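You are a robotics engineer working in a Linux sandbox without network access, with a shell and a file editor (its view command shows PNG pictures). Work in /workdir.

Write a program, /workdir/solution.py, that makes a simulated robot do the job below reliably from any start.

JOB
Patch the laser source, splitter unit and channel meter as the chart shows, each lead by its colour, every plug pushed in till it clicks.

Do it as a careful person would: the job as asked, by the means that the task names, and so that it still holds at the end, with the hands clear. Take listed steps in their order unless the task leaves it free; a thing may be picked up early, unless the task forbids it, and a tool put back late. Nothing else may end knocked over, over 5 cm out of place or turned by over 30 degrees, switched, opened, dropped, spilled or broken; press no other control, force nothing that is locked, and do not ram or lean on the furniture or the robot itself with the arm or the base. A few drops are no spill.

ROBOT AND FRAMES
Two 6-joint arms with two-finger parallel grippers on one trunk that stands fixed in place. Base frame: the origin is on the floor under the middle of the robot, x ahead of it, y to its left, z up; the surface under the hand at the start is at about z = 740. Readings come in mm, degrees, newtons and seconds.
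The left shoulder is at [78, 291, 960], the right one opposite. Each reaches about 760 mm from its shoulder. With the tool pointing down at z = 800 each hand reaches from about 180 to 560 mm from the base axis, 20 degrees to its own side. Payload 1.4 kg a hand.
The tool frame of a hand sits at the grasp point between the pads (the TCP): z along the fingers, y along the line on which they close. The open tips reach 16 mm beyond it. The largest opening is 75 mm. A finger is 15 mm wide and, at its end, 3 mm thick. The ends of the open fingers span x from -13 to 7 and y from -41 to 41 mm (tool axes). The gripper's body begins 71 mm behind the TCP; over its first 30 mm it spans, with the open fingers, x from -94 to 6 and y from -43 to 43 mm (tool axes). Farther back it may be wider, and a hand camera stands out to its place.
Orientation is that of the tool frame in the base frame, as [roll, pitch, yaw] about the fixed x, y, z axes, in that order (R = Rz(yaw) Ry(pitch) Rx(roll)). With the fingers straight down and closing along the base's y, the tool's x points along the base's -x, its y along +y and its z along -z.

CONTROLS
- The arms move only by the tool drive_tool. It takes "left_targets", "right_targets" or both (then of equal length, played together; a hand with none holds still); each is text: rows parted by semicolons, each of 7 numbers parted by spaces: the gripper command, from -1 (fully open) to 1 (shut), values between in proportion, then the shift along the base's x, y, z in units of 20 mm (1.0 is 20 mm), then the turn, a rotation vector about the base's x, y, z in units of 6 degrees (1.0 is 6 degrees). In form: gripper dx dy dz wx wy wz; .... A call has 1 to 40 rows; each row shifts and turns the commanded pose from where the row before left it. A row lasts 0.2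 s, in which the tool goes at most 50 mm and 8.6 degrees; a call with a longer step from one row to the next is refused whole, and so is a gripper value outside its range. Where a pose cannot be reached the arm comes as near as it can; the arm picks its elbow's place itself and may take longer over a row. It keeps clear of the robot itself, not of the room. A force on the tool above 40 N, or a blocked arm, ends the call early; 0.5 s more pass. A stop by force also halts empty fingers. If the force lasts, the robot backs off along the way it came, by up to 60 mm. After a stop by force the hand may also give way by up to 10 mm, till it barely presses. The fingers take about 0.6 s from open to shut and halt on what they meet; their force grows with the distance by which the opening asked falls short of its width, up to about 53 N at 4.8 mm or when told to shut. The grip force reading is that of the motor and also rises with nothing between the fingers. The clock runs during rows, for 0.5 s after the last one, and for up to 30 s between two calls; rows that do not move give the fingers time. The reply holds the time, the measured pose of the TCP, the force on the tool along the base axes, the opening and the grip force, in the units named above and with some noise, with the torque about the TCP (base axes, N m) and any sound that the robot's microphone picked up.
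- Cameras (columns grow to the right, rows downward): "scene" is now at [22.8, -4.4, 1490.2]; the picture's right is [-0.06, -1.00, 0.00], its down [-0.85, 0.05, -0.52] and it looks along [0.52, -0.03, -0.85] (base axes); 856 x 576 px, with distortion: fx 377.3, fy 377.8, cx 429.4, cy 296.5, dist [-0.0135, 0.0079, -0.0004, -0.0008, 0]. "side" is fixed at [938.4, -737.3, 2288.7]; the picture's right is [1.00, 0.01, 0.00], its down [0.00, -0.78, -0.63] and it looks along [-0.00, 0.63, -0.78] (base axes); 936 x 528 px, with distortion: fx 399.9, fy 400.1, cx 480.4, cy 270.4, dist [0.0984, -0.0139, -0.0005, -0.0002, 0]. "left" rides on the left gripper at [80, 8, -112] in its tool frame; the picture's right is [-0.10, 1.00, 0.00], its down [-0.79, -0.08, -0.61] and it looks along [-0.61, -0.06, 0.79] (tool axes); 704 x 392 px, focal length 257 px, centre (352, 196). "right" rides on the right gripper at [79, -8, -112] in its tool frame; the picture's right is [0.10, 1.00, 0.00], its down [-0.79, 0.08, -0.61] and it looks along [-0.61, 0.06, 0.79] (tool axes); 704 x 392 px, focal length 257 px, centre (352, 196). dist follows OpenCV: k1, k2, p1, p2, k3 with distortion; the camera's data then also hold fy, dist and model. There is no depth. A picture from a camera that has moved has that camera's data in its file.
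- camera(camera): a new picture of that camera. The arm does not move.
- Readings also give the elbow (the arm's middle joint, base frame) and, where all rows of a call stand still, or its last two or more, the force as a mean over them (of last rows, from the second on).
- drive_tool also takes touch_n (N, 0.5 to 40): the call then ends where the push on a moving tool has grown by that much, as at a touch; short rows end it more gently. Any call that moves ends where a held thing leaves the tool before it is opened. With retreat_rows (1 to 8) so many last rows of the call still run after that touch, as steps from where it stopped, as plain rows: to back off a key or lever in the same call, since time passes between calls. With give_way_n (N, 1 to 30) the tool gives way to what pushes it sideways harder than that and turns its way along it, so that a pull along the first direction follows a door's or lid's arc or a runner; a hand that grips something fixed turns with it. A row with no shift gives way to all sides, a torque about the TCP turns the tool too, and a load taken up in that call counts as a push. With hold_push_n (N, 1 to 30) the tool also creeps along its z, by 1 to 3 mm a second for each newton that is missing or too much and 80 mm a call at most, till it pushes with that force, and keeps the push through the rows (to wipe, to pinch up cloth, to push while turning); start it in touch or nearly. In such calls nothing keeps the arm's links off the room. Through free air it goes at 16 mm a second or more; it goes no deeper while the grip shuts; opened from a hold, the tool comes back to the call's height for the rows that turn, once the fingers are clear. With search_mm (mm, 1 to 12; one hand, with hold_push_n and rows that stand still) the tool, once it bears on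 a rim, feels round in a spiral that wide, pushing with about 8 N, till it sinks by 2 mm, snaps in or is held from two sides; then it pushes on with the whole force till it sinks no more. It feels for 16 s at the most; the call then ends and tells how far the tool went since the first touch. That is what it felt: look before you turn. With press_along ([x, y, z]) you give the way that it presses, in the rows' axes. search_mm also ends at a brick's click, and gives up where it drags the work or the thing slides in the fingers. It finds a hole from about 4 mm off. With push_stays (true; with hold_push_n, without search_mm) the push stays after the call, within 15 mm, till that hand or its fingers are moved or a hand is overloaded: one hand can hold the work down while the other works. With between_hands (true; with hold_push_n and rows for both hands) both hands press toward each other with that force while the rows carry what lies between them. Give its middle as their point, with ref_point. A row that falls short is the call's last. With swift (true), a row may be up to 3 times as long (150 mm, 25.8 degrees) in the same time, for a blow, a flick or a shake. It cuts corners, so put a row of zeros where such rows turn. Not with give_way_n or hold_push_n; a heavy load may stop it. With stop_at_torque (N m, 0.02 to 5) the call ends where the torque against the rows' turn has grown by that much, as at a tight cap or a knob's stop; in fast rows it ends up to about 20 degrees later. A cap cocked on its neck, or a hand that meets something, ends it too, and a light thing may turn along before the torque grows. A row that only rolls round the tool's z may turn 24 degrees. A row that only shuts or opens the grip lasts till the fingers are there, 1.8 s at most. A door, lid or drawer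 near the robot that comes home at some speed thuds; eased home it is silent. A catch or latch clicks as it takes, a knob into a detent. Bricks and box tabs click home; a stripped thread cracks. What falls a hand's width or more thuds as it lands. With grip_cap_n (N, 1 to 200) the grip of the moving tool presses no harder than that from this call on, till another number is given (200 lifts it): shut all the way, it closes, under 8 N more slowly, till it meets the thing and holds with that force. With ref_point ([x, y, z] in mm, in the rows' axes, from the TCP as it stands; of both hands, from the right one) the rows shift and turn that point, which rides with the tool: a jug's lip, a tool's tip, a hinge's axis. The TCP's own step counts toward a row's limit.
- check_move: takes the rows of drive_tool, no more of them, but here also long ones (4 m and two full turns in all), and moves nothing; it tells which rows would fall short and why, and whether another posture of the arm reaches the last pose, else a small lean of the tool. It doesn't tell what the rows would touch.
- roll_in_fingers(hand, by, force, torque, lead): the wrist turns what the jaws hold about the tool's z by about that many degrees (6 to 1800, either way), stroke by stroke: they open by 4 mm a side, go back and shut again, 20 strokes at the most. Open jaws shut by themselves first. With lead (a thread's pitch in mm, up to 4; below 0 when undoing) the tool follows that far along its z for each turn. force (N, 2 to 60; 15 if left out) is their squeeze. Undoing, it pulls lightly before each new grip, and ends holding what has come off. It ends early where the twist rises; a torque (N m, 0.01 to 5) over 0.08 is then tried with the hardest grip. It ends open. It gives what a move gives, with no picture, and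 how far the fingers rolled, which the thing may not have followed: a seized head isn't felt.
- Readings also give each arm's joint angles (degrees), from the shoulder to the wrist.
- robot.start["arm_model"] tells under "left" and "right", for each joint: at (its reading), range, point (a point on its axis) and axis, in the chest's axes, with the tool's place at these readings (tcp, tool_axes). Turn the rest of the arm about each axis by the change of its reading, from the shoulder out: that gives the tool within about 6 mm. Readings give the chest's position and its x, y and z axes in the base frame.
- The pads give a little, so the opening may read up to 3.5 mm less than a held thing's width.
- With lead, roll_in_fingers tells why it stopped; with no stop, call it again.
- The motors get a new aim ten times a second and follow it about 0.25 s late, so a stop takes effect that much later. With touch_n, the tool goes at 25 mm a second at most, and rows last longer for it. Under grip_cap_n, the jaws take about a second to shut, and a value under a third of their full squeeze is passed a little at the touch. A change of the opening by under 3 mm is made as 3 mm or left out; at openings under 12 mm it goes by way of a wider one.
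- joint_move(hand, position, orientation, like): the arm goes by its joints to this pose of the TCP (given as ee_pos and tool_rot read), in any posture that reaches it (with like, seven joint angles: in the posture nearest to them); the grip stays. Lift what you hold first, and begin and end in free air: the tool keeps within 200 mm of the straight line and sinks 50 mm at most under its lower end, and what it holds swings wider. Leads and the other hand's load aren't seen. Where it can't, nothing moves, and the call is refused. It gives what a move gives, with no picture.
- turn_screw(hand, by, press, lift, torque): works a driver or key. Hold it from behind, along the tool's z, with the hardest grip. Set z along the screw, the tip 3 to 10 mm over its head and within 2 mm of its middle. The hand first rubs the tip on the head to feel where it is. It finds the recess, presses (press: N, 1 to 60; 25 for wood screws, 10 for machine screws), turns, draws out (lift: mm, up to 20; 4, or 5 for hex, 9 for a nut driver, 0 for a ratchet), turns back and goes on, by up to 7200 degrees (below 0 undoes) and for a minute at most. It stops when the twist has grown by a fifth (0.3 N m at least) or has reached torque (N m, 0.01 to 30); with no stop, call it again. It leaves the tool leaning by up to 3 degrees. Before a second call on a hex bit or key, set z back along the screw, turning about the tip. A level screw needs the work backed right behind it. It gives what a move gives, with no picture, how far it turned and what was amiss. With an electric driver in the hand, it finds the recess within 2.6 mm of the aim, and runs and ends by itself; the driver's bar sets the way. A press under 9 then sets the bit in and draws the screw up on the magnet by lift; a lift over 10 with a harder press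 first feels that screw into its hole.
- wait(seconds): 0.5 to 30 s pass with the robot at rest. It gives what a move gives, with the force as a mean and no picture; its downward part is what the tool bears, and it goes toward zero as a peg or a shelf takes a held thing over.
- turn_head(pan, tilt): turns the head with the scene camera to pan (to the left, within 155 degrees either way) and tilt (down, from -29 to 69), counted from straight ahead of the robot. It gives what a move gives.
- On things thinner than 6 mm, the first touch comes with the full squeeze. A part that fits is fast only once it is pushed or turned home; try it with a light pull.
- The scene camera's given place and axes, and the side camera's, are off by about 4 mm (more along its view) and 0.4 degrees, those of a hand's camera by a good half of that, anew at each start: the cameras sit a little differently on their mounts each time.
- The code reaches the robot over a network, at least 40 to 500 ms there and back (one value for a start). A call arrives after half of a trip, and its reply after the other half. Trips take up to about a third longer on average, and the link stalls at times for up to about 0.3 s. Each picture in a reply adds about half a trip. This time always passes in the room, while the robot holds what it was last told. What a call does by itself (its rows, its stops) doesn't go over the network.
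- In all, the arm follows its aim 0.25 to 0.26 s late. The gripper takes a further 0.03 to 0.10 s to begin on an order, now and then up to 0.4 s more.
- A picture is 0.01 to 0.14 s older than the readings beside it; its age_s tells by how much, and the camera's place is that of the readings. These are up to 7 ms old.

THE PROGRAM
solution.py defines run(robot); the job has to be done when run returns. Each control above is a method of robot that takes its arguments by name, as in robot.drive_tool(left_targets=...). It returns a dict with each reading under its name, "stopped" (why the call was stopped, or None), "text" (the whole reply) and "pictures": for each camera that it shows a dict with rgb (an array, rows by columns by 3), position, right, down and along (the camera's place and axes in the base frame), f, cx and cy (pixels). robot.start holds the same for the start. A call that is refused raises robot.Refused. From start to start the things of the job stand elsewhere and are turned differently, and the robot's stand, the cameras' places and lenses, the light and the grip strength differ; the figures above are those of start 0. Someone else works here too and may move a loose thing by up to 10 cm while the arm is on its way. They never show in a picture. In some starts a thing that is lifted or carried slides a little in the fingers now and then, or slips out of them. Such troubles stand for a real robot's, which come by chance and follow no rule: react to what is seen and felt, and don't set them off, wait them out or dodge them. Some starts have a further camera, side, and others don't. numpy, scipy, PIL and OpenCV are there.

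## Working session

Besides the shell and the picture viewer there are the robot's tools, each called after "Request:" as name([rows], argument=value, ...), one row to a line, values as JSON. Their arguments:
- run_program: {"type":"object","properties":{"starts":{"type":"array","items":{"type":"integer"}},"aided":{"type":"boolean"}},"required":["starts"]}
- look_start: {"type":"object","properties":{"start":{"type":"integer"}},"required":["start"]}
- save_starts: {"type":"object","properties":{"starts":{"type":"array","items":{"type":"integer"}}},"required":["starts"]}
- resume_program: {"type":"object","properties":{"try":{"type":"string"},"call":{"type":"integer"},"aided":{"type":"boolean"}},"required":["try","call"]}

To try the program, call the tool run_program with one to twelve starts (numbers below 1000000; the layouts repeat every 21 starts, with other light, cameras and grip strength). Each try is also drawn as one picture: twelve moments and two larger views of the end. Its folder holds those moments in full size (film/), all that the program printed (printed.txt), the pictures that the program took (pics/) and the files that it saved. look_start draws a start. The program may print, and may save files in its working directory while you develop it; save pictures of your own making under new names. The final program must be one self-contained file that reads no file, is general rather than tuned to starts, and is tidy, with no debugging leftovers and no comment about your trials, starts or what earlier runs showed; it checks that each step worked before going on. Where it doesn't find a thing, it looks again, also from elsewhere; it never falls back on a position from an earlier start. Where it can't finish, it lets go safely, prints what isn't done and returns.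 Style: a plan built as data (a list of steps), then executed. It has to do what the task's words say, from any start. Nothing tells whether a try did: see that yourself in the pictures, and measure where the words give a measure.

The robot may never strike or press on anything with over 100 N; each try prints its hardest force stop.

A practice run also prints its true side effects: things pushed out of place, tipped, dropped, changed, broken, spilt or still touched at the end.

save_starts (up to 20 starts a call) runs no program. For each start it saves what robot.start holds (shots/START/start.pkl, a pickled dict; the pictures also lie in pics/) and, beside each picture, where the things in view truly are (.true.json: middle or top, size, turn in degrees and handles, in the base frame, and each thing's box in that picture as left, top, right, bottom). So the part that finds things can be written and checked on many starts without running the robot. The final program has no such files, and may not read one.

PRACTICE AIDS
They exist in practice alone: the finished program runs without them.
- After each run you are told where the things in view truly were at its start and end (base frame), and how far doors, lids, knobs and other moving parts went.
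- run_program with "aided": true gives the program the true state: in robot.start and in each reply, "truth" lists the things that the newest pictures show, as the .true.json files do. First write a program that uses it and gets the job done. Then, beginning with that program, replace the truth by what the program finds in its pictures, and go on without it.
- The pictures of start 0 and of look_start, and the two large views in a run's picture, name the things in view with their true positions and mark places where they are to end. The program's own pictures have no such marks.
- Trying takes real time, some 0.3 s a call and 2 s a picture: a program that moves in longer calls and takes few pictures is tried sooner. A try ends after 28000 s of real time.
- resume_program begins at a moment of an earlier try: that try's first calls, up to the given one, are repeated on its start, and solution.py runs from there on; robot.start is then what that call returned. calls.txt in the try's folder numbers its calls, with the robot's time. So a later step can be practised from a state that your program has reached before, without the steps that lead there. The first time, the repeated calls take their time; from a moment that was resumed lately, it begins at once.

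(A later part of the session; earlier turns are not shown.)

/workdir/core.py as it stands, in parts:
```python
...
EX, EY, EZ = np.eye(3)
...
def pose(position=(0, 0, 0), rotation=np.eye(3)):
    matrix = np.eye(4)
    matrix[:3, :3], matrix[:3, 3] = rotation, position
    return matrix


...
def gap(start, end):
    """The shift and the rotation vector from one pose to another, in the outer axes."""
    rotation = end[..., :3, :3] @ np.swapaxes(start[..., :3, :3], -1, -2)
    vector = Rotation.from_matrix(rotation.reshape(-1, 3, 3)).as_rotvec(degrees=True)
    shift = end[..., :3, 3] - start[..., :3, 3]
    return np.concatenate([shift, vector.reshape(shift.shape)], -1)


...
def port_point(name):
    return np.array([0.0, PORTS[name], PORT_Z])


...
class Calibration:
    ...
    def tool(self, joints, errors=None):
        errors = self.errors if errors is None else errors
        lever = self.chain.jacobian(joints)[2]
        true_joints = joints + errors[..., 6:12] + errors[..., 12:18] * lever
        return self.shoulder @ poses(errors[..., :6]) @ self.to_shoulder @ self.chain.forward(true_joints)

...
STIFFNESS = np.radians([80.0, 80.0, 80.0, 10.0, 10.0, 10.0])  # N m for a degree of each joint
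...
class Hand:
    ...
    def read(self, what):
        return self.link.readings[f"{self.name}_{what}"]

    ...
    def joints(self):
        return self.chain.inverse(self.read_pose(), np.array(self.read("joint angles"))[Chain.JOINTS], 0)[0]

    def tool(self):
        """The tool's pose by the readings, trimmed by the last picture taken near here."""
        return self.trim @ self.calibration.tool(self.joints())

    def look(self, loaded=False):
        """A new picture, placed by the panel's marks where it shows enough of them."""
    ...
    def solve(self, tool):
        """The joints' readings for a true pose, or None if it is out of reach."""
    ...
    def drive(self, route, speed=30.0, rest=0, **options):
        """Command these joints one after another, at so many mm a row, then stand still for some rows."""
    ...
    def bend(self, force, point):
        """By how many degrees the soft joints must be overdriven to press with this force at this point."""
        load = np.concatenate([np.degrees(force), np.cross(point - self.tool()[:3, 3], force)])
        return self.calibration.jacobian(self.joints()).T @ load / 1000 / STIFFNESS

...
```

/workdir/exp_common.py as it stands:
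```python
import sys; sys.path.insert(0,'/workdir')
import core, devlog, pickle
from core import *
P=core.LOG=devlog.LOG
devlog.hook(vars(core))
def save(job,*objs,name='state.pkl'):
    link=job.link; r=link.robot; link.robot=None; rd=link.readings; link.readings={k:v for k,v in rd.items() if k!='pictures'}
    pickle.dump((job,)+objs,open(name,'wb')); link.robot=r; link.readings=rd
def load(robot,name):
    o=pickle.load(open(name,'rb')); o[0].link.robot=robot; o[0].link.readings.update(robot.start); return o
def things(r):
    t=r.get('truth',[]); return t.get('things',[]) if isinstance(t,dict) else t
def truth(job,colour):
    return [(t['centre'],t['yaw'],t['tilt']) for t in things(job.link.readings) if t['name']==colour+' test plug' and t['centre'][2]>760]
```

```bash
cd /workdir && sed -n '218,226p' runs/024_start0/calls.txt; cat > solution.py <<'EOF'
import sys; sys.path.insert(0,'/workdir')
from exp_common import *
def run(robot):
    job,held=load(robot,'/workdir/runs/020_start0/state.pkl'); h=job.hands['right']
    port='B'
    pp=pose(port_point(port))
    rd=lambda:gap(pp,h.tool()@held)
    def cam(loaded=True): return gap(pp,h.look(loaded).tool@held)
    def T(x): return pose(port_point(port)+[x,0,0])@np.linalg.inv(held)
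    h.aim=h.joints()
    try: h.drive([h.aim+h.bend(15*EX,port_point(port))*9],speed=1e9) if 0 else None
    except Trouble: pass
    P('start',rd(),cam(),truth(job,'red'))
    b=h.solve(T(3)); B=lambda *F:b+h.bend(np.array(F,float),port_point(port))
    for F in ((0,0,0),(6,0,0),(12,0,0),(12,0,2),(12,0,4),(12,0,6),(12,2,3),(12,-2,3),(12,-2,0),(12,2,0),(12,0,-3),(12,0,0),(0,0,0)):
        try: h.drive([B(*F)],speed=12,rest=5)
        except Trouble as t: P(t)
        P(F,'rd',rd(),'cam',cam(),h.read('ft_force'),h.read('moment'),(h.aim-h.joints())*STIFFNESS)
EOF
```

```text
218 244.6 s drive_tool
219 248.6 s drive_tool
220 248.7 s camera
221 253.5 s drive_tool
222 253.6 s camera
223 259.3 s drive_tool
224 259.4 s camera
225 260.2 s drive_tool
226 267.2 s drive_tool
```

Request:
resume_program(try="024_start0", call=222, aided=true)

```text
start 0: the program ran to its end; ended at 296 s after 27 calls; force stops 0; side effects: ps red lead b is still touched; picture: runs/026_start0/film.png
truly, at the start (base frame, mm): red test lead middle [316.0, -101.0, 742.0]; red test plug middle [286.0, 126.0, 745.0], turned 7.0 degrees; red test plug middle [345.0, -327.0, 745.0], turned -173.0 degrees; yellow test lead middle [359.0, 3.0, 742.0]; yellow test plug middle [360.0, 231.0, 745.0], turned -1.0 degrees; yellow test plug middle [350.0, -225.0, 745.0], turned 179.0 degrees; blue test lead middle [351.0, 94.0, 743.0]; blue test plug middle [324.0, 320.0, 745.0], turned 7.0 degrees; blue test plug middle [381.0, -130.0, 745.0], turned -180.0 degrees; green test lead middle [462.0, 110.0, 742.0]; green test plug middle [499.0, 335.0, 745.0], turned -9.0 degrees; green test plug middle [425.0, -115.0, 745.0], turned 176.0 degrees; orange test lead middle [435.0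, 103.0, 743.0]; orange test plug middle [386.0, 327.0, 745.0], turned 12.0 degrees; orange test plug middle [482.0, -121.0, 745.0], turned -170.0 degrees
truly, at the end (base frame, mm): red test lead middle [324.0, -70.0, 750.0]; red test plug middle [288.0, 114.0, 745.0], turned 7.0 degrees; red test plug middle [483.0, -109.0, 782.0], turned -90.0 degrees; yellow test lead middle [359.0, 3.0, 742.0]; yellow test plug middle [360.0, 231.0, 745.0], turned -1.0 degrees; yellow test plug middle [350.0, -225.0, 745.0], turned 179.0 degrees; blue test lead middle [351.0, 94.0, 743.0]; blue test plug middle [324.0, 320.0, 745.0], turned 7.0 degrees; blue test plug middle [381.0, -130.0, 745.0], turned -180.0 degrees; green test lead middle [461.0, 110.0, 742.0]; green test plug middle [499.0, 335.0, 745.0], turned -9.0 degrees; green test plug middle [422.0, -115.0, 745.0], turned 176.0 degrees; orange test lead middle [435.0, 103.0, 743.0]; orange test plug middle [386.0, 327.0, 745.0], turned 12.0 degrees; orange test plug middle [482.0, -121.0, 745.0], turned -170.0 degrees; patch chart middle [841.0, 68.0, 873.0], turned -92.0 degrees
```

```bash
cd /workdir && cut -c18-270 runs/026_start0/dev.txt | sed 's/  */ /g; s/\.0,/,/g'
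```

```text
 start [ 1.66 0.14 -0.25 0.32 0.37 0.4 ] [ 1.4 -0.21 -0.42 0.43 0.66 0.42] [([480, -109, 782.0], -90, 89)]
 (0, 0, 0) rd [ 1.63 0.46 -0.28 0.16 0.57 0.48] cam [ 1.42 -0.19 -0.44 0.2 0.77 0.4 ] [-1.1, -1.2, 1.2] [0.06, 0.01, 0.0] [ 0.27 0.17 0.02 -0.07 0.1 0.05]
 (6, 0, 0) rd [ 4.11 -0.97 0.89 -0.41 -0.22 -0.13] cam [ 2.01 -0.2 -0.41 -0.39 0.34 0.15] [-6.6, -1.2, -0.8] [0.04, 0.12, 0.0] [-1.1 -0.87 -1.96 -1.25 0.32 0.01]
 (12, 0, 0) rd [ 8.36 -1.68 1.71 -0.42 -1.01 -0.53] cam [ 4.35 -0.18 -0.43 -0.54 -0.18 -0.03] [-10.4, 0.1, -1.3] [-0.02, 0.14, -0.01] [-2.08 -2.17 -3.71 -2.35 0.66 0.02]
 the right arm stopped: stopped in row 7 (right hand): the arm was blocked; the commanded pose is now the measured one
 (12, 0, 2) rd [ 4.83 -0.93 -0.07 -0.58 -0.32 -0.14] cam [ 4.46 -0.18 -0.45 -0.55 0.01 0.01] [1.6, -0.4, -1.3] [-0.08, 0.1, 0.01] [0. 0. 0. 0. 0. 0.]
 the right arm stopped: stopped in row 16 (right hand): the arm was blocked; the commanded pose is now the measured one
 (12, 0, 4) rd [ 4.92 -0.85 -0.24 -0.25 -0.32 -0.11] cam [ 4.57 -0.18 -0.42 -0.24 -0.08 -0.01] [0.1, -0.1, -1.2] [-0.04, 0.01, 0.04] [0. 0. 0. 0. 0. 0.]
 the right arm stopped: stopped in row 17 (right hand): the arm was blocked; the commanded pose is now the measured one
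 (12, 0, 6) rd [ 5.03 -0.86 0.03 -0.09 -0.42 -0.19] cam [ 4.64 -0.18 -0.41 -0.08 -0.08 -0.04] [0.3, 0, -1.7] [0.01, 0.1, 0.05] [0. 0. 0. 0. 0. 0.]
 the right arm stopped: stopped in row 16 (right hand): the arm was blocked; the commanded pose is now the measured one
 (12, 2, 3) rd [ 4.88 -0.7 -0.15 -0.08 -0.12 -0.29] cam [ 4.69 -0.18 -0.4 -0.06 0.14 -0.19] [1.1, 0.2, -2.2] [-0.05, 0.05, 0.0] [0. 0. 0. 0. 0. 0.]
 the right arm stopped: stopped in row 15 (right hand): the arm was blocked; the commanded pose is now the measured one
 (12, -2, 3) rd [ 5.21 -0.91 -0.03 -0. -0.32 -0.34] cam [ 4.74 -0.19 -0.4 0. -0.05 -0.22] [0, 1.3, -1.5] [-0.04, 0.11, 0.05] [0. 0. 0. 0. 0. 0.]
 (12, -2, 0) rd [ 8.77 -2.86 1.51 -0.01 -1.11 -0.83] cam [ 4.79 -0.19 -0.39 0.04 -0.27 -0.23] [-14.2, 1.6, -0.4] [0.05, 0.11, 0.04] [-2.64 -1.85 -3.81 -2.04 1.04 -0.08]
 (12, 2, 0) rd [ 8.57 -1.18 1.96 0.23 -1.21 -0.76] cam [ 4.81 -0.17 -0.38 0.07 -0.3 -0.29] [-12.1, -3.6, 0.8] [0, 0.16, -0.07] [-1.05 -2.12 -4.64 -2.46 0.36 0.05]
 (12, 0, -3) rd [ 8.26 -1.93 1.01 0.07 -1.11 -0.78] cam [ 4.84 -0.17 -0.4 0.07 -0.32 -0.27] [-9.8, 1.2, 3.2] [-0.03, 0.09, -0.03] [-1.89 -0.69 -3.37 -1.91 0.6 -0.03]
 (12, 0, 0) rd [ 8.67 -1.83 1.56 0.15 -1.21 -0.82] cam [ 4.86 -0.17 -0.39 0.05 -0.31 -0.26] [-12.2, -1.3, -1.1] [0.01, 0.12, -0.02] [-1.88 -2.01 -4.3 -2.23 0.69 -0.03]
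 (0, 0, 0) rd [ 5.16 -0.07 -0.07 -0.01 -0.62 -0.24] cam [ 4.89 -0.19 -0.39 -0.01 -0.24 -0.25] [-0.2, -0.2, -0.2] [-0.03, -0.01, 0.0] [ 0.07 -0.12 -0.33 0.16 -0.08 -0.01]
```

```bash
cd /workdir && cat > solution.py <<'EOF'
import sys; sys.path.insert(0,'/workdir')
from exp_common import *
def run(robot):
    job,held=load(robot,'/workdir/runs/020_start0/state.pkl'); h=job.hands['right']
    port='B'
    pp=pose(port_point(port))
    rd=lambda:gap(pp,h.tool()@held)
    def cam(loaded=True): return gap(pp,h.look(loaded).tool@held)
    def T(x): return pose(port_point(port)+[x,0,0])@np.linalg.inv(held)
    h.aim=h.joints()
    b=h.solve(T(10)); B=lambda *F:b+h.bend(np.array(F,float),port_point(port))
    h.drive([b],speed=5)
    for F in (18,24,30,36):
        try: h.drive([B(F,0,0),b],speed=18)
        except Trouble as t: P(t)
        P(F,'rd',rd(),'cam',cam(),truth(job,'red'),job.link.clicks)
    for F in (14,18,22,26,30,34):
        try: h.drive([B(F,0,0)],speed=30)
        except Trouble as t: P(str(t)[:70])
        P(F,'rd',rd(),'cam',cam(),h.read('ft_force'),h.read('moment'),truth(job,'red'),job.link.clicks)
        h.drive([b],speed=20)
EOF
```

```text
(no output)
```

Request:
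resume_program(try="024_start0", call=222, aided=true)

```text
start 0: the program ran to its end; ended at 292 s after 27 calls; force stops 0; side effects: ps red lead b is still touched; picture: runs/027_start0/film.png
truly, at the start (base frame, mm): red test lead middle [316.0, -101.0, 742.0]; red test plug middle [286.0, 126.0, 745.0], turned 7.0 degrees; red test plug middle [345.0, -327.0, 745.0], turned -173.0 degrees; yellow test lead middle [359.0, 3.0, 742.0]; yellow test plug middle [360.0, 231.0, 745.0], turned -1.0 degrees; yellow test plug middle [350.0, -225.0, 745.0], turned 179.0 degrees; blue test lead middle [351.0, 94.0, 743.0]; blue test plug middle [324.0, 320.0, 745.0], turned 7.0 degrees; blue test plug middle [381.0, -130.0, 745.0], turned -180.0 degrees; green test lead middle [462.0, 110.0, 742.0]; green test plug middle [499.0, 335.0, 745.0], turned -9.0 degrees; green test plug middle [425.0, -115.0, 745.0], turned 176.0 degrees; orange test lead middle [435.0, 103.0, 743.0]; orange test plug middle [386.0, 327.0, 745.0], turned 12.0 degrees; orange test plug middle [482.0, -121.0, 745.0], turned -170.0 degrees
truly, at the end (base frame, mm): red test lead middle [327.0, -70.0, 750.0]; red test plug middle [288.0, 114.0, 745.0], turned 6.0 degrees; red test plug middle [488.0, -109.0, 782.0], turned -90.0 degrees; yellow test lead middle [359.0, 3.0, 742.0]; yellow test plug middle [360.0, 231.0, 745.0], turned -1.0 degrees; yellow test plug middle [350.0, -225.0, 745.0], turned 179.0 degrees; blue test lead middle [351.0, 94.0, 743.0]; blue test plug middle [324.0, 320.0, 745.0], turned 7.0 degrees; blue test plug middle [381.0, -130.0, 745.0], turned -180.0 degrees; green test lead middle [461.0, 110.0, 742.0]; green test plug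 middle [499.0, 335.0, 745.0], turned -9.0 degrees; green test plug middle [422.0, -115.0, 745.0], turned 176.0 degrees; orange test lead middle [435.0, 103.0, 743.0]; orange test plug middle [386.0, 327.0, 745.0], turned 12.0 degrees; orange test plug middle [482.0, -121.0, 745.0], turned -170.0 degrees; patch chart middle [841.0, 68.0, 873.0], turned -92.0 degrees
```

```bash
cd /workdir && cut -c1-270 runs/027_start0/dev.txt | sed 's/  */ /g; s/\.0,/,/g'
```

```text
[ 3 p 1 259] 18 rd [ 6.72 -0.66 -0.6 -1.15 0.56 0.16] cam [ 6.17 -0.19 -0.51 -1.12 0.76 0.3 ] [([484, -109, 783.0], -90, 89)] 0
[ 5 p 2 264] 24 rd [ 9.82 -0.76 0.37 -1.07 0.06 0.11] cam [ 9.11 -0.16 -0.54 -1.08 0.4 0.28] [([487, -109, 782.0], -90, 89)] 1
[ 6 p 2 268] the right arm stopped: stopped in row 16 (right hand): the arm was blocked; the commanded pose is now the measured one
[ 7 p 3 268] 30 rd [10.93 -1.09 -0.07 -0.16 0.47 0.05] cam [10.21 -0.15 -0.55 -0.11 0.72 0.15] [([488, -109, 782.0], -90, 89)] 1
[ 8 p 3 271] the right arm stopped: stopped in row 14 (right hand): the arm was blocked; the commanded pose is now the measured one
[ 9 p 4 271] 36 rd [11.16 -1.07 0.12 -0.08 0.86 0.01] cam [10.19 -0.16 -0.6 -0.01 1.22 0.14] [([488, -109, 783.0], -90, 88)] 1
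[ 11 p 5 273] 14 rd [15.25 -2.12 2.16 -0.57 -0.62 -0.64] cam [10.25 -0.18 -0.55 -0.57 0.44 0.01] [-16.8, -2.2, 2.3] [0.14, 0.08, 0.06] [([488, -109, 782.0], -90, 89)] 1
[ 13 p 5 277] the right arm stopped: stopped in row 5 (right hand): the arm was bloc
[ 14 p 6 277] 18 rd [10.88 -1.06 -0.11 -0.49 -0.43 -0.08] cam [10.31 -0.18 -0.5 -0.51 -0.18 0.05] [0.3, 0.2, -2.8] [-0.09, 0.13, 0.03] [([488, -109, 782.0], -90, 90)] 1
[ 16 p 6 280] the right arm stopped: stopped in row 6 (right hand): the arm was bloc
[ 17 p 7 280] 22 rd [10.85 -1.15 -0.22 -0.57 -0.23 -0.04] cam [10.27 -0.17 -0.52 -0.49 0.09 0.1 ] [0.9, 0.6, -3.2] [-0.05, -0.02, -0.04] [([488, -109, 782.0], -90, 90)] 1
[ 19 p 7 284] the right arm stopped: stopped in row 7 (right hand): the arm was bloc
[ 20 p 8 284] 26 rd [10.74 -1.2 -0.2 -0.08 0.37 0.01] cam [10.24 -0.17 -0.55 -0.01 0.6 0.11] [-0.1, 0.4, -3.4] [-0.06, 0.04, -0.03] [([488, -109, 782.0], -90, 89)] 1
[ 22 p 8 287] the right arm stopped: stopped in row 9 (right hand): the arm was bloc
[ 23 p 9 287] 30 rd [10.94 -1.2 0.17 0.5 0.86 -0.09] cam [10.26 -0.18 -0.56 0.58 1.08 0.09] [-0.9, -0.8, -4.8] [0.01, -0.03, -0.02] [([488, -109, 783.0], -90, 88)] 1
[ 25 p 9 290] the right arm stopped: stopped in row 9 (right hand): the arm was bloc
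[ 26 p 10 290] 34 rd [11.01 -0.99 0.38 0. 0.57 -0.04] cam [10.22 -0.15 -0.54 0.1 0.94 0.09] [-2.4, -0.8, -1.6] [0.06, -0.01, -0.06] [([488, -109, 783.0], -90, 89)] 1
```

```bash
cd /workdir && ls && cat build.sh && wc -l src/*.py
```

```text
__pycache__
build.sh
core.py
dev.py
devlog.py
devtail.txt
errfit.py
exp_common.py
lab.py
meas.py
mont.py
off.py
ortho.py
pics
runs
sfm.py
sfm2.py
shots
solution.py
src
start0
t_ba.py
t_cal.py
t_dims.py
t_ext.py
t_f2.py
t_fing.py
t_hand.py
t_hue.py
t_ih.py
t_reach.py
t_v.py
t_z.py
v
cd /workdir; cat src/*.py > core.py
cat core.py devtail.txt > solution.py
  205 src/a_geometry.py
  273 src/b_panel.py
  177 src/bb_plug.py
  225 src/c_hand.py
  140 src/d_bench.py
   81 src/e_grip.py
  135 src/f_work.py
  206 src/g_job.py
 1442 total
```

```bash
cd /workdir && cat src/a_geometry.py src/c_hand.py
```

```text
"""Patch the laser source, splitter unit and channel meter as the chart shows.

All work is done in the panel frame: its origin lies on the bench under the mouth of
splitter port 2, x points into the units, y to the left and z up (mm). The arms' readings
are off by millimetres and degrees, so each arm first learns its own errors from pictures
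of the ports, and goes on learning from every later picture of them.
"""
import copy
from collections import Counter, namedtuple
from itertools import product

import cv2
import numpy as np
from scipy.spatial.transform import Rotation

HANDS = ("left", "right")

# The units: the ports along their row, and where the faces lie.
PORTS = {"OUT": 160.0, "IN": 76.0, "1": 38.0, "2": 0.0, "3": -38.0, "4": -76.0,
         "A": -146.0, "B": -184.0, "C": -222.0, "D": -260.0}
PORT_Z = 41.5
MOUTH = (10.8, 9.4)
FRONT_X = 14.2
TOP_Z = 77.5
LABEL_Z = 62.0
EX, EY, EZ = np.eye(3)
PANEL_GUESS = np.array([500.0, 0.0, 740.0])
# Straight edges: a point, the way along, the way across, and whether it gets brighter across.
EDGES = ([((FRONT_X, y, 73.45), EY, EZ, 1) for y in (57, 19, -19, -57, -165, -203, -241)]
         + [((FRONT_X, y, 6.9), EY, EZ, 1) for y in (76, 57, 19, -19, -57, -76)]
         + [((210.0, y, TOP_Z), EY, EX, 1) for y in (-140, -170, -200)])


class Trouble(Exception):
    """A step did not work; the message says what was seen or felt."""


# ---------------------------------------------------------------- poses

def turn(axis, degrees):
    return Rotation.from_euler(axis, degrees, degrees=True).as_matrix()


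def pose(position=(0, 0, 0), rotation=np.eye(3)):
    matrix = np.eye(4)
    matrix[:3, :3], matrix[:3, 3] = rotation, position
    return matrix


def poses(steps):
    """Poses from rows of a shift (mm) and a rotation vector (degrees)."""
    steps = np.asarray(steps, float)
    flat = steps.reshape(-1, 6)
    out = np.tile(np.eye(4), (len(flat), 1, 1))
    out[:, :3, :3] = Rotation.from_rotvec(flat[:, 3:], degrees=True).as_matrix()
    out[:, :3, 3] = flat[:, :3]
    return out.reshape(steps.shape[:-1] + (4, 4))


def gap(start, end):
    """The shift and the rotation vector from one pose to another, in the outer axes."""
    rotation = end[..., :3, :3] @ np.swapaxes(start[..., :3, :3], -1, -2)
    vector = Rotation.from_matrix(rotation.reshape(-1, 3, 3)).as_rotvec(degrees=True)
    shift = end[..., :3, 3] - start[..., :3, 3]
    return np.concatenate([shift, vector.reshape(shift.shape)], -1)


def moved(start, step):
    """The pose after a shift and a turn about its own origin, in the outer axes."""
    out = poses(step)
    out[..., :3, 3] += start[:3, 3]
    out[..., :3, :3] = out[..., :3, :3] @ start[:3, :3]
    return out


def place(frame, points):
    return np.asarray(points, float) @ frame[:3, :3].T + frame[:3, 3]


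def tool_axes(yaw, tilt):
    """Fingers down, then leant by tilt toward the heading yaw, with the camera behind them."""
    return turn("z", yaw) @ turn("y", -tilt) @ np.diag([-1.0, 1.0, -1.0])


def wrapped(degrees):
    return (degrees + 180.0) % 360.0 - 180.0


class Chain:
    """The joints of one arm as its readings have them."""
    JOINTS = [0, 1, 3, 4, 5, 6]

    def __init__(self, start, hand):
        model = start["arm_model"][hand]
        chest = pose(start["chest position"], np.transpose(start["chest axes"]))
        self.at = np.array(model["at"])[self.JOINTS]
        self.low, self.high = np.array(model["range"])[self.JOINTS].T
        self.points = place(chest, np.array(model["point"])[self.JOINTS])
        axes = np.array(model["axis"])[self.JOINTS] @ chest[:3, :3].T
        self.axes = axes / np.linalg.norm(axes, axis=1, keepdims=True)
        self.cross = np.array([np.cross(np.eye(3), axis) for axis in self.axes])
        rotation = Rotation.from_matrix(np.transpose(model["tool_axes"])).as_matrix()
        self.tool = chest @ pose(model["tcp"], rotation)

    def forward(self, joints):
        angle = np.radians(joints - self.at)[..., None, None]
        rotation = np.eye(3) + np.sin(angle) * self.cross + (1 - np.cos(angle)) * (self.cross @ self.cross)
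        links = np.zeros(rotation.shape[:-2] + (4, 4))
        links[..., :3, :3], links[..., 3, 3] = rotation, 1.0
        links[..., :3, 3] = self.points - (rotation @ self.points[..., None])[..., 0]
        out = self.tool
        for joint in range(5, -1, -1):
            out = links[..., joint, :, :] @ out
        return out

    def jacobian(self, joints):
        """How the tool shifts and turns for a degree of each joint (6 x 6)."""
        tools = self.forward(joints + np.vstack([np.zeros(6), 0.01 * np.eye(6)]))
        return gap(tools[0], tools[1:]).T / 0.01

    def inverse(self, target, guess, margin=6):
        """The joints, clear of their stops, that bring the tool nearest to the target, and by how much it misses."""
        joints, weight = np.array(guess, float), np.array([1, 1, 1, 3, 3, 3.0])
        low, high = self.low + margin, self.high - margin
        for _ in range(25):
            miss = gap(self.forward(joints), target) * weight
            slope = self.jacobian(joints) * weight[:, None]
            pull = slope.T @ miss
            slope[:, ((joints <= low) & (pull < 0)) | ((joints >= high) & (pull > 0))] = 0
            step = np.linalg.solve(slope.T @ slope + 0.02 * np.eye(6), slope.T @ miss)
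            if np.abs(step).max() < 0.001:
                break
            joints = np.clip(joints + step / max(1.0, np.abs(step).max() / 25), low, high)
        return joints, np.abs(miss).max()


# ---------------------------------------------------------------- pictures

class View:
    """A hand camera's picture with the camera's pose in the panel frame."""

    def __init__(self, picture, camera, joints=None):
        self.rgb = np.asarray(picture["rgb"], np.float32)
        self.grey = cv2.cvtColor(self.rgb, cv2.COLOR_RGB2GRAY)
        self.focal = picture["f"]
        self.centre = np.array([picture["cx"], picture["cy"]]) - 0.5
        self.camera, self.joints = camera, joints
        self.tool = self.tints = self.hidden = None
        self.placed = False

    def without_pixels(self):
        bare = copy.copy(self)
        bare.rgb = bare.grey = bare.tints = bare.hidden = None
        return bare

    def project(self, points, camera=None):
        camera = self.camera if camera is None else camera
        local = (np.asarray(points, float) - camera[..., None, :3, 3]) @ camera[..., :3, :3]
        return local[..., :2] / np.maximum(local[..., 2:], 1.0) * self.focal + self.centre

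    def pixel(self, point):
        return self.project([point])[0]

    def rays(self, pixels):
        flat = (np.asarray(pixels, float) - self.centre) / self.focal
        return np.concatenate([flat, np.ones_like(flat[..., :1])], -1) @ self.camera[:3, :3].T

    def at_height(self, pixels, height):
        rays = self.rays(pixels)
        return self.camera[:3, 3] + rays * (height - self.camera[2, 3]) / np.minimum(rays[..., 2:], -1e-3)

    def holds(self, pixels, margin=2):
        size = np.array(self.grey.shape[::-1])
        return np.all((pixels >= margin) & (pixels <= size - 1 - margin), axis=-1)

    def shows(self, pixels):
        """Which of these pixels lie in the picture and are not hidden by the hand itself."""
        held = self.holds(pixels)
        columns, rows = np.moveaxis(np.round(pixels).astype(int) * held[..., None], -1, 0)
        return held & ~self.hidden[rows, columns]

    def sample(self, image, pixels):
        pixels = pixels.astype(np.float32)
        return cv2.remap(image, pixels[..., 0], pixels[..., 1], cv2.INTER_CUBIC)

    def flatten(self, image, middle, right, down, size, step):
        """A flat piece of the world as seen straight on, and the pixels that it came from."""
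        columns, rows = ((np.arange(n) - (n - 1) / 2) * step for n in size)
        points = np.asarray(middle, float) + columns[None, :, None] * right + rows[:, None, None] * down
        pixels = self.project(points)
        return self.sample(image, pixels), pixels


def picture_pose(picture):
    axes = np.transpose([picture[name] for name in ("right", "down", "along")])
    return pose(picture["position"], Rotation.from_matrix(axes).as_matrix())


def vertex(before, peak, after):
    """Where the top of a parabola through three neighbouring values lies."""
    return 0.5 * (before - after) / min(before - 2 * peak + after, -1e-9)


def port_point(name):
    return np.array([0.0, PORTS[name], PORT_Z])


# ---------------------------------------------------------------- a hand

FINGERTIP = np.array([4.6, 39.4, 15.0])
OPEN = 75.0
SHUT = 0.0
STIFFNESS = np.radians([80.0, 80.0, 80.0, 10.0, 10.0, 10.0])  # N m for a degree of each joint
UNITS = [[(FRONT_X, -285, -50), (212, 200, TOP_Z)]] + [[(0, y - 12, -50), (20, y + 12, PORT_Z + 8)] for y in PORTS.values()]


def corners(xs, ys, zs):
    return np.array([(x, y, z) for x in xs for y in ys for z in zs], float)


def finger_parts(gape):
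    """The two fingers and the rack that carries them, as convex parts in the tool frame."""
    finger = np.vstack([corners((-10, 6), (gape / 2, gape / 2 + 3), (16,)),
                        corners((-42, 6), (gape / 2, gape / 2 + 27), (-55,))])
    return [finger, finger * [1, -1, 1], corners((-100, 6), (-45, 45), (-55, -82))]


def hand_points(gape):
    """Points all over the hand, its wrist and its camera, in the tool frame."""
    parts = finger_parts(gape) + [corners((-74, -16), (-29, 29), (-82, -200)),
                                  corners((-16, 72), (-12, 12), (-119, -128)),
                                  corners((72, 100), (-30, 30), (-105, -135))]
    shares = np.linspace(0, 1, 7)[:, None, None, None]
    return np.unique(np.vstack([(part[:, None] * shares + part * (1 - shares)).reshape(-1, 3)
                                for part in parts]).round(), axis=0)


def fingertip_pixel(view, light, point):
    """Where the dark tip of a finger ends in a picture with a pale ground."""
    column, row = np.round(view.pixel(point)).astype(int)
    window = light[row - 14:row + 20, column - 16:column + 17]
    dark, pale = np.percentile(window[-6:], 20), np.median(window[:4])
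    cover = np.clip((0.85 * pale + 0.15 * dark - window) / max(0.7 * (pale - dark), 1.0), 0, 1)
    count, parts = cv2.connectedComponents((cover > 0.5).astype(np.uint8))
    if count < 2 or pale < dark + 30 or not parts[-3:].any():
        return None
    finger = parts == 1 + np.argmax(np.bincount(parts[-3:].ravel())[1:])
    cover *= cv2.dilate(finger.astype(np.uint8), np.ones((3, 3)))
    rows = np.arange(len(cover))
    end = np.interp(10, np.cumsum(cover.sum(1)), rows + 0.5)
    widths = (np.clip(end - rows + 1.5, 0, 1)[:, None] * cover).sum(0)
    return np.array([column - 16 + widths @ np.arange(len(widths)) / widths.sum(), row - 14 + end])


class Link:
    """The robot, with its newest readings and the clicks heard so far."""

    def __init__(self, robot):
        self.robot = robot
        self.readings = dict(robot.start)
        self.clicks = 0

    def call(self, control, **arguments):
        try:
            reply = getattr(self.robot, control)(**arguments)
        except self.robot.Refused as refusal:
            raise Trouble(f"{control} was refused ({refusal})") from refusal
        self.readings.update(reply)
        self.clicks += any(line.startswith("heard") and ("snap" in line or "click" in line)
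                           for line in reply.get("text", "").splitlines())
        return reply


class Hand:
    """One arm with its gripper and camera. Poses are true ones, in the panel frame."""

    def __init__(self, link, name, panel):
        self.link, self.name, self.panel = link, name, panel
        self.side = 1 if name == "left" else -1
        self.chain = Chain(link.robot.start, name)
        self.mount = np.linalg.inv(self.read_pose()) @ picture_pose(link.robot.start["pictures"][name])
        self.calibration = Calibration(self.chain, self.mount, PANEL_GUESS)
        self.aim = self.joints()
        self.trim = np.eye(4)
        self.gape = OPEN
        self.white = None

    def read(self, what):
        return self.link.readings[f"{self.name}_{what}"]

    def read_pose(self):
        return pose(self.read("ee_pos"), turn("xyz", self.read("tool_rot")))

    def joints(self):
        return self.chain.inverse(self.read_pose(), np.array(self.read("joint angles"))[Chain.JOINTS], 0)[0]

    def tool(self):
        """The tool's pose by the readings, trimmed by the last picture taken near here."""
        return self.trim @ self.calibration.tool(self.joints())

    def look(self, loaded=False):
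        """A new picture, placed by the panel's marks where it shows enough of them."""
        picture = self.link.call("camera", camera=self.name)["pictures"][self.name]
        joints = self.joints()
        camera, covariance = self.calibration.expect(joints)
        view = View(picture, camera, joints)
        sightings = self.panel.locate(view, covariance * (16 if loaded else 1)) if self.calibration.views else None
        view.placed = sightings is not None
        if view.placed and not loaded:
            self.calibration.learn(view, sightings)
            self.trim = view.camera @ np.linalg.inv(self.calibration.camera(joints)[0])
        elif not view.placed:
            view.camera = self.trim @ camera
        view.tool = view.camera @ np.linalg.inv(self.calibration.seat())
        if self.white is not None:
            view.tints = tints(view.rgb, self.white)
        parts = [place(view.tool, part) for part in finger_parts(self.read("opening"))]
        view.hidden = cv2.dilate(draw_parts(view, parts, view.grey.shape), np.ones((9, 9))) > 0
        return view

    def solve(self, tool):
        """The joints' readings for a true pose, or None if it is out of reach."""
        way = tool[:3, 3] - self.calibration.shoulder_place()
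        swing = -self.side * np.degrees(np.arctan2(way[1], way[0]))
        roll = wrapped(swing + self.side * np.degrees(np.arctan2(-tool[0, 1], tool[1, 1])))
        guess = np.clip([swing, 30, 100, 45, 90, roll], self.chain.low, self.chain.high)
        joints, miss = self.calibration.joints_for(tool, guess)
        return joints if miss < 1 else None

    def drive(self, route, speed=30.0, rest=0, **options):
        """Command these joints one after another, at so many mm a row, then stand still for some rows."""
        track = [self.aim]
        for joints in route:
            step = gap(*self.chain.forward(np.array([track[-1], joints])))
            count = int(max(np.linalg.norm(step[:3]) / speed, np.linalg.norm(step[3:]) / 7.0)) + 1
            track += list(np.linspace(track[-1], joints, count + 1)[1:])
        track += track[-1:] * rest
        tools = self.chain.forward(np.array(track))
        steps = gap(tools[:-1], tools[1:]) / [20, 20, 20, 6, 6, 6]
        for first in range(0, len(steps), 40):
            rows = ";".join(" ".join(f"{value:.4f}" for value in (1 - 2 * self.gape / OPEN, *step))
                            for step in steps[first:first + 40])
            reply = self.link.call("drive_tool", **{f"{self.name}_targets": rows}, **options)
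            self.aim = track[min(first + 40, len(steps))]
            short = [f"{key}: {text}" for key, text in reply.items() if "out of reach" in key]
            if reply["stopped"] or short:
                self.aim = self.joints()
                raise Trouble(f"the {self.name} arm stopped: {reply['stopped'] or short[0]}")

    def straight(self, start, end, speed):
        """Joints from start to end that keep the TCP on a straight line."""
        first, last = self.chain.forward(np.array([start, end]))[:, :3, 3]
        count = int(np.linalg.norm(last - first) / (0.9 * speed)) + 1
        route = np.linspace(start, end, count + 1)[1:]
        spots = np.linspace(first, last, count + 1)[1:]
        return [self.chain.inverse(pose(spot, self.chain.forward(joints)[:3, :3]), joints)[0]
                for joints, spot in zip(route, spots)]

    def go(self, *tools, speed=35.0):
        """Along straight lines through these poses."""
        route = [self.aim]
        for tool in tools:
            joints = self.solve(tool)
            if joints is None:
                raise Trouble(f"the {self.name} hand cannot reach a pose on its way")
            route += self.straight(route[-1], joints, speed)
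        self.trim = np.eye(4)
        self.drive(route[1:], speed)

    def rise(self, height, speed=25.0):
        """Straight up to this height, or as near to that as the arm gets."""
        tool = self.chain.forward(self.aim)
        tool[2, 3] += max(height - self.tool()[2, 3], 0)
        if self.tool()[2, 3] < height - 5:
            self.drive(self.straight(self.aim, self.chain.inverse(tool, self.aim)[0], speed), speed)

    def joint_step(self, step):
        """The change of the joints that shifts and turns the tool by this small step."""
        return np.linalg.solve(self.calibration.jacobian(self.joints()), step)

    def nudge(self, step, speed=3.0):
        self.drive([self.aim + self.joint_step(step)], speed)

    def settle(self, tool, tolerance=1.0):
        """Work off what the joints' friction leaves between the tool and this pose."""
        for _ in range(4):
            step = gap(self.tool(), tool)
            if np.abs(step).max() < tolerance:
                break
            self.nudge(0.7 * step, speed=6.0)

    def lag(self):
        """How far the tool stands above the place that it was told."""
        return np.diff(self.chain.forward(np.array([self.aim, self.joints()]))[:, 2, 3])[0]

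    def touch_down(self, distance):
        """Sink till something under the hand bears it lightly, which should be after this distance."""
        free = self.lag()
        for step in (distance + 3, 3, 3, 3, 3):
            self.nudge([0, 0, -step, 0, 0, 0], speed=4.0)
            if self.lag() > free + 3:
                return
        raise Trouble(f"the {self.name} hand does not feel the bench")

    def bend(self, force, point):
        """By how many degrees the soft joints must be overdriven to press with this force at this point."""
        load = np.concatenate([np.degrees(force), np.cross(point - self.tool()[:3, 3], force)])
        return self.calibration.jacobian(self.joints()).T @ load / 1000 / STIFFNESS

    def set_gape(self, gape):
        self.gape = gape
        self.drive([], rest=4)

    def park(self):
        """Up, then back to the arm's own side."""
        self.rise(150)
        home = pose((230, self.side * 390, 990), tool_axes(0, 0))
        joints = self.chain.inverse(home, [-25, 0, 100, 80, 90, -25])[0]
        if np.abs(joints - self.aim).max() > 2:
            self.trim = np.eye(4)
            self.drive(self.straight(self.aim, joints, 40.0), 40.0)

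    def pose_to_see(self, camera, target, row=90):
        """The tool's pose that puts the camera here and the target on this row of its picture."""
        way = np.subtract(target, camera)
        seat = self.calibration.seat()
        ray = seat[:3, :3] @ [0, (row - 196) / 257, 1]
        tilt = np.degrees(np.arctan2(np.hypot(*way[:2]), -way[2]) - np.arctan2(-ray[0], ray[2]))
        axes = tool_axes(np.degrees(np.arctan2(way[1], way[0])), tilt)
        return pose(camera - axes @ seat[:3, 3], axes)
```

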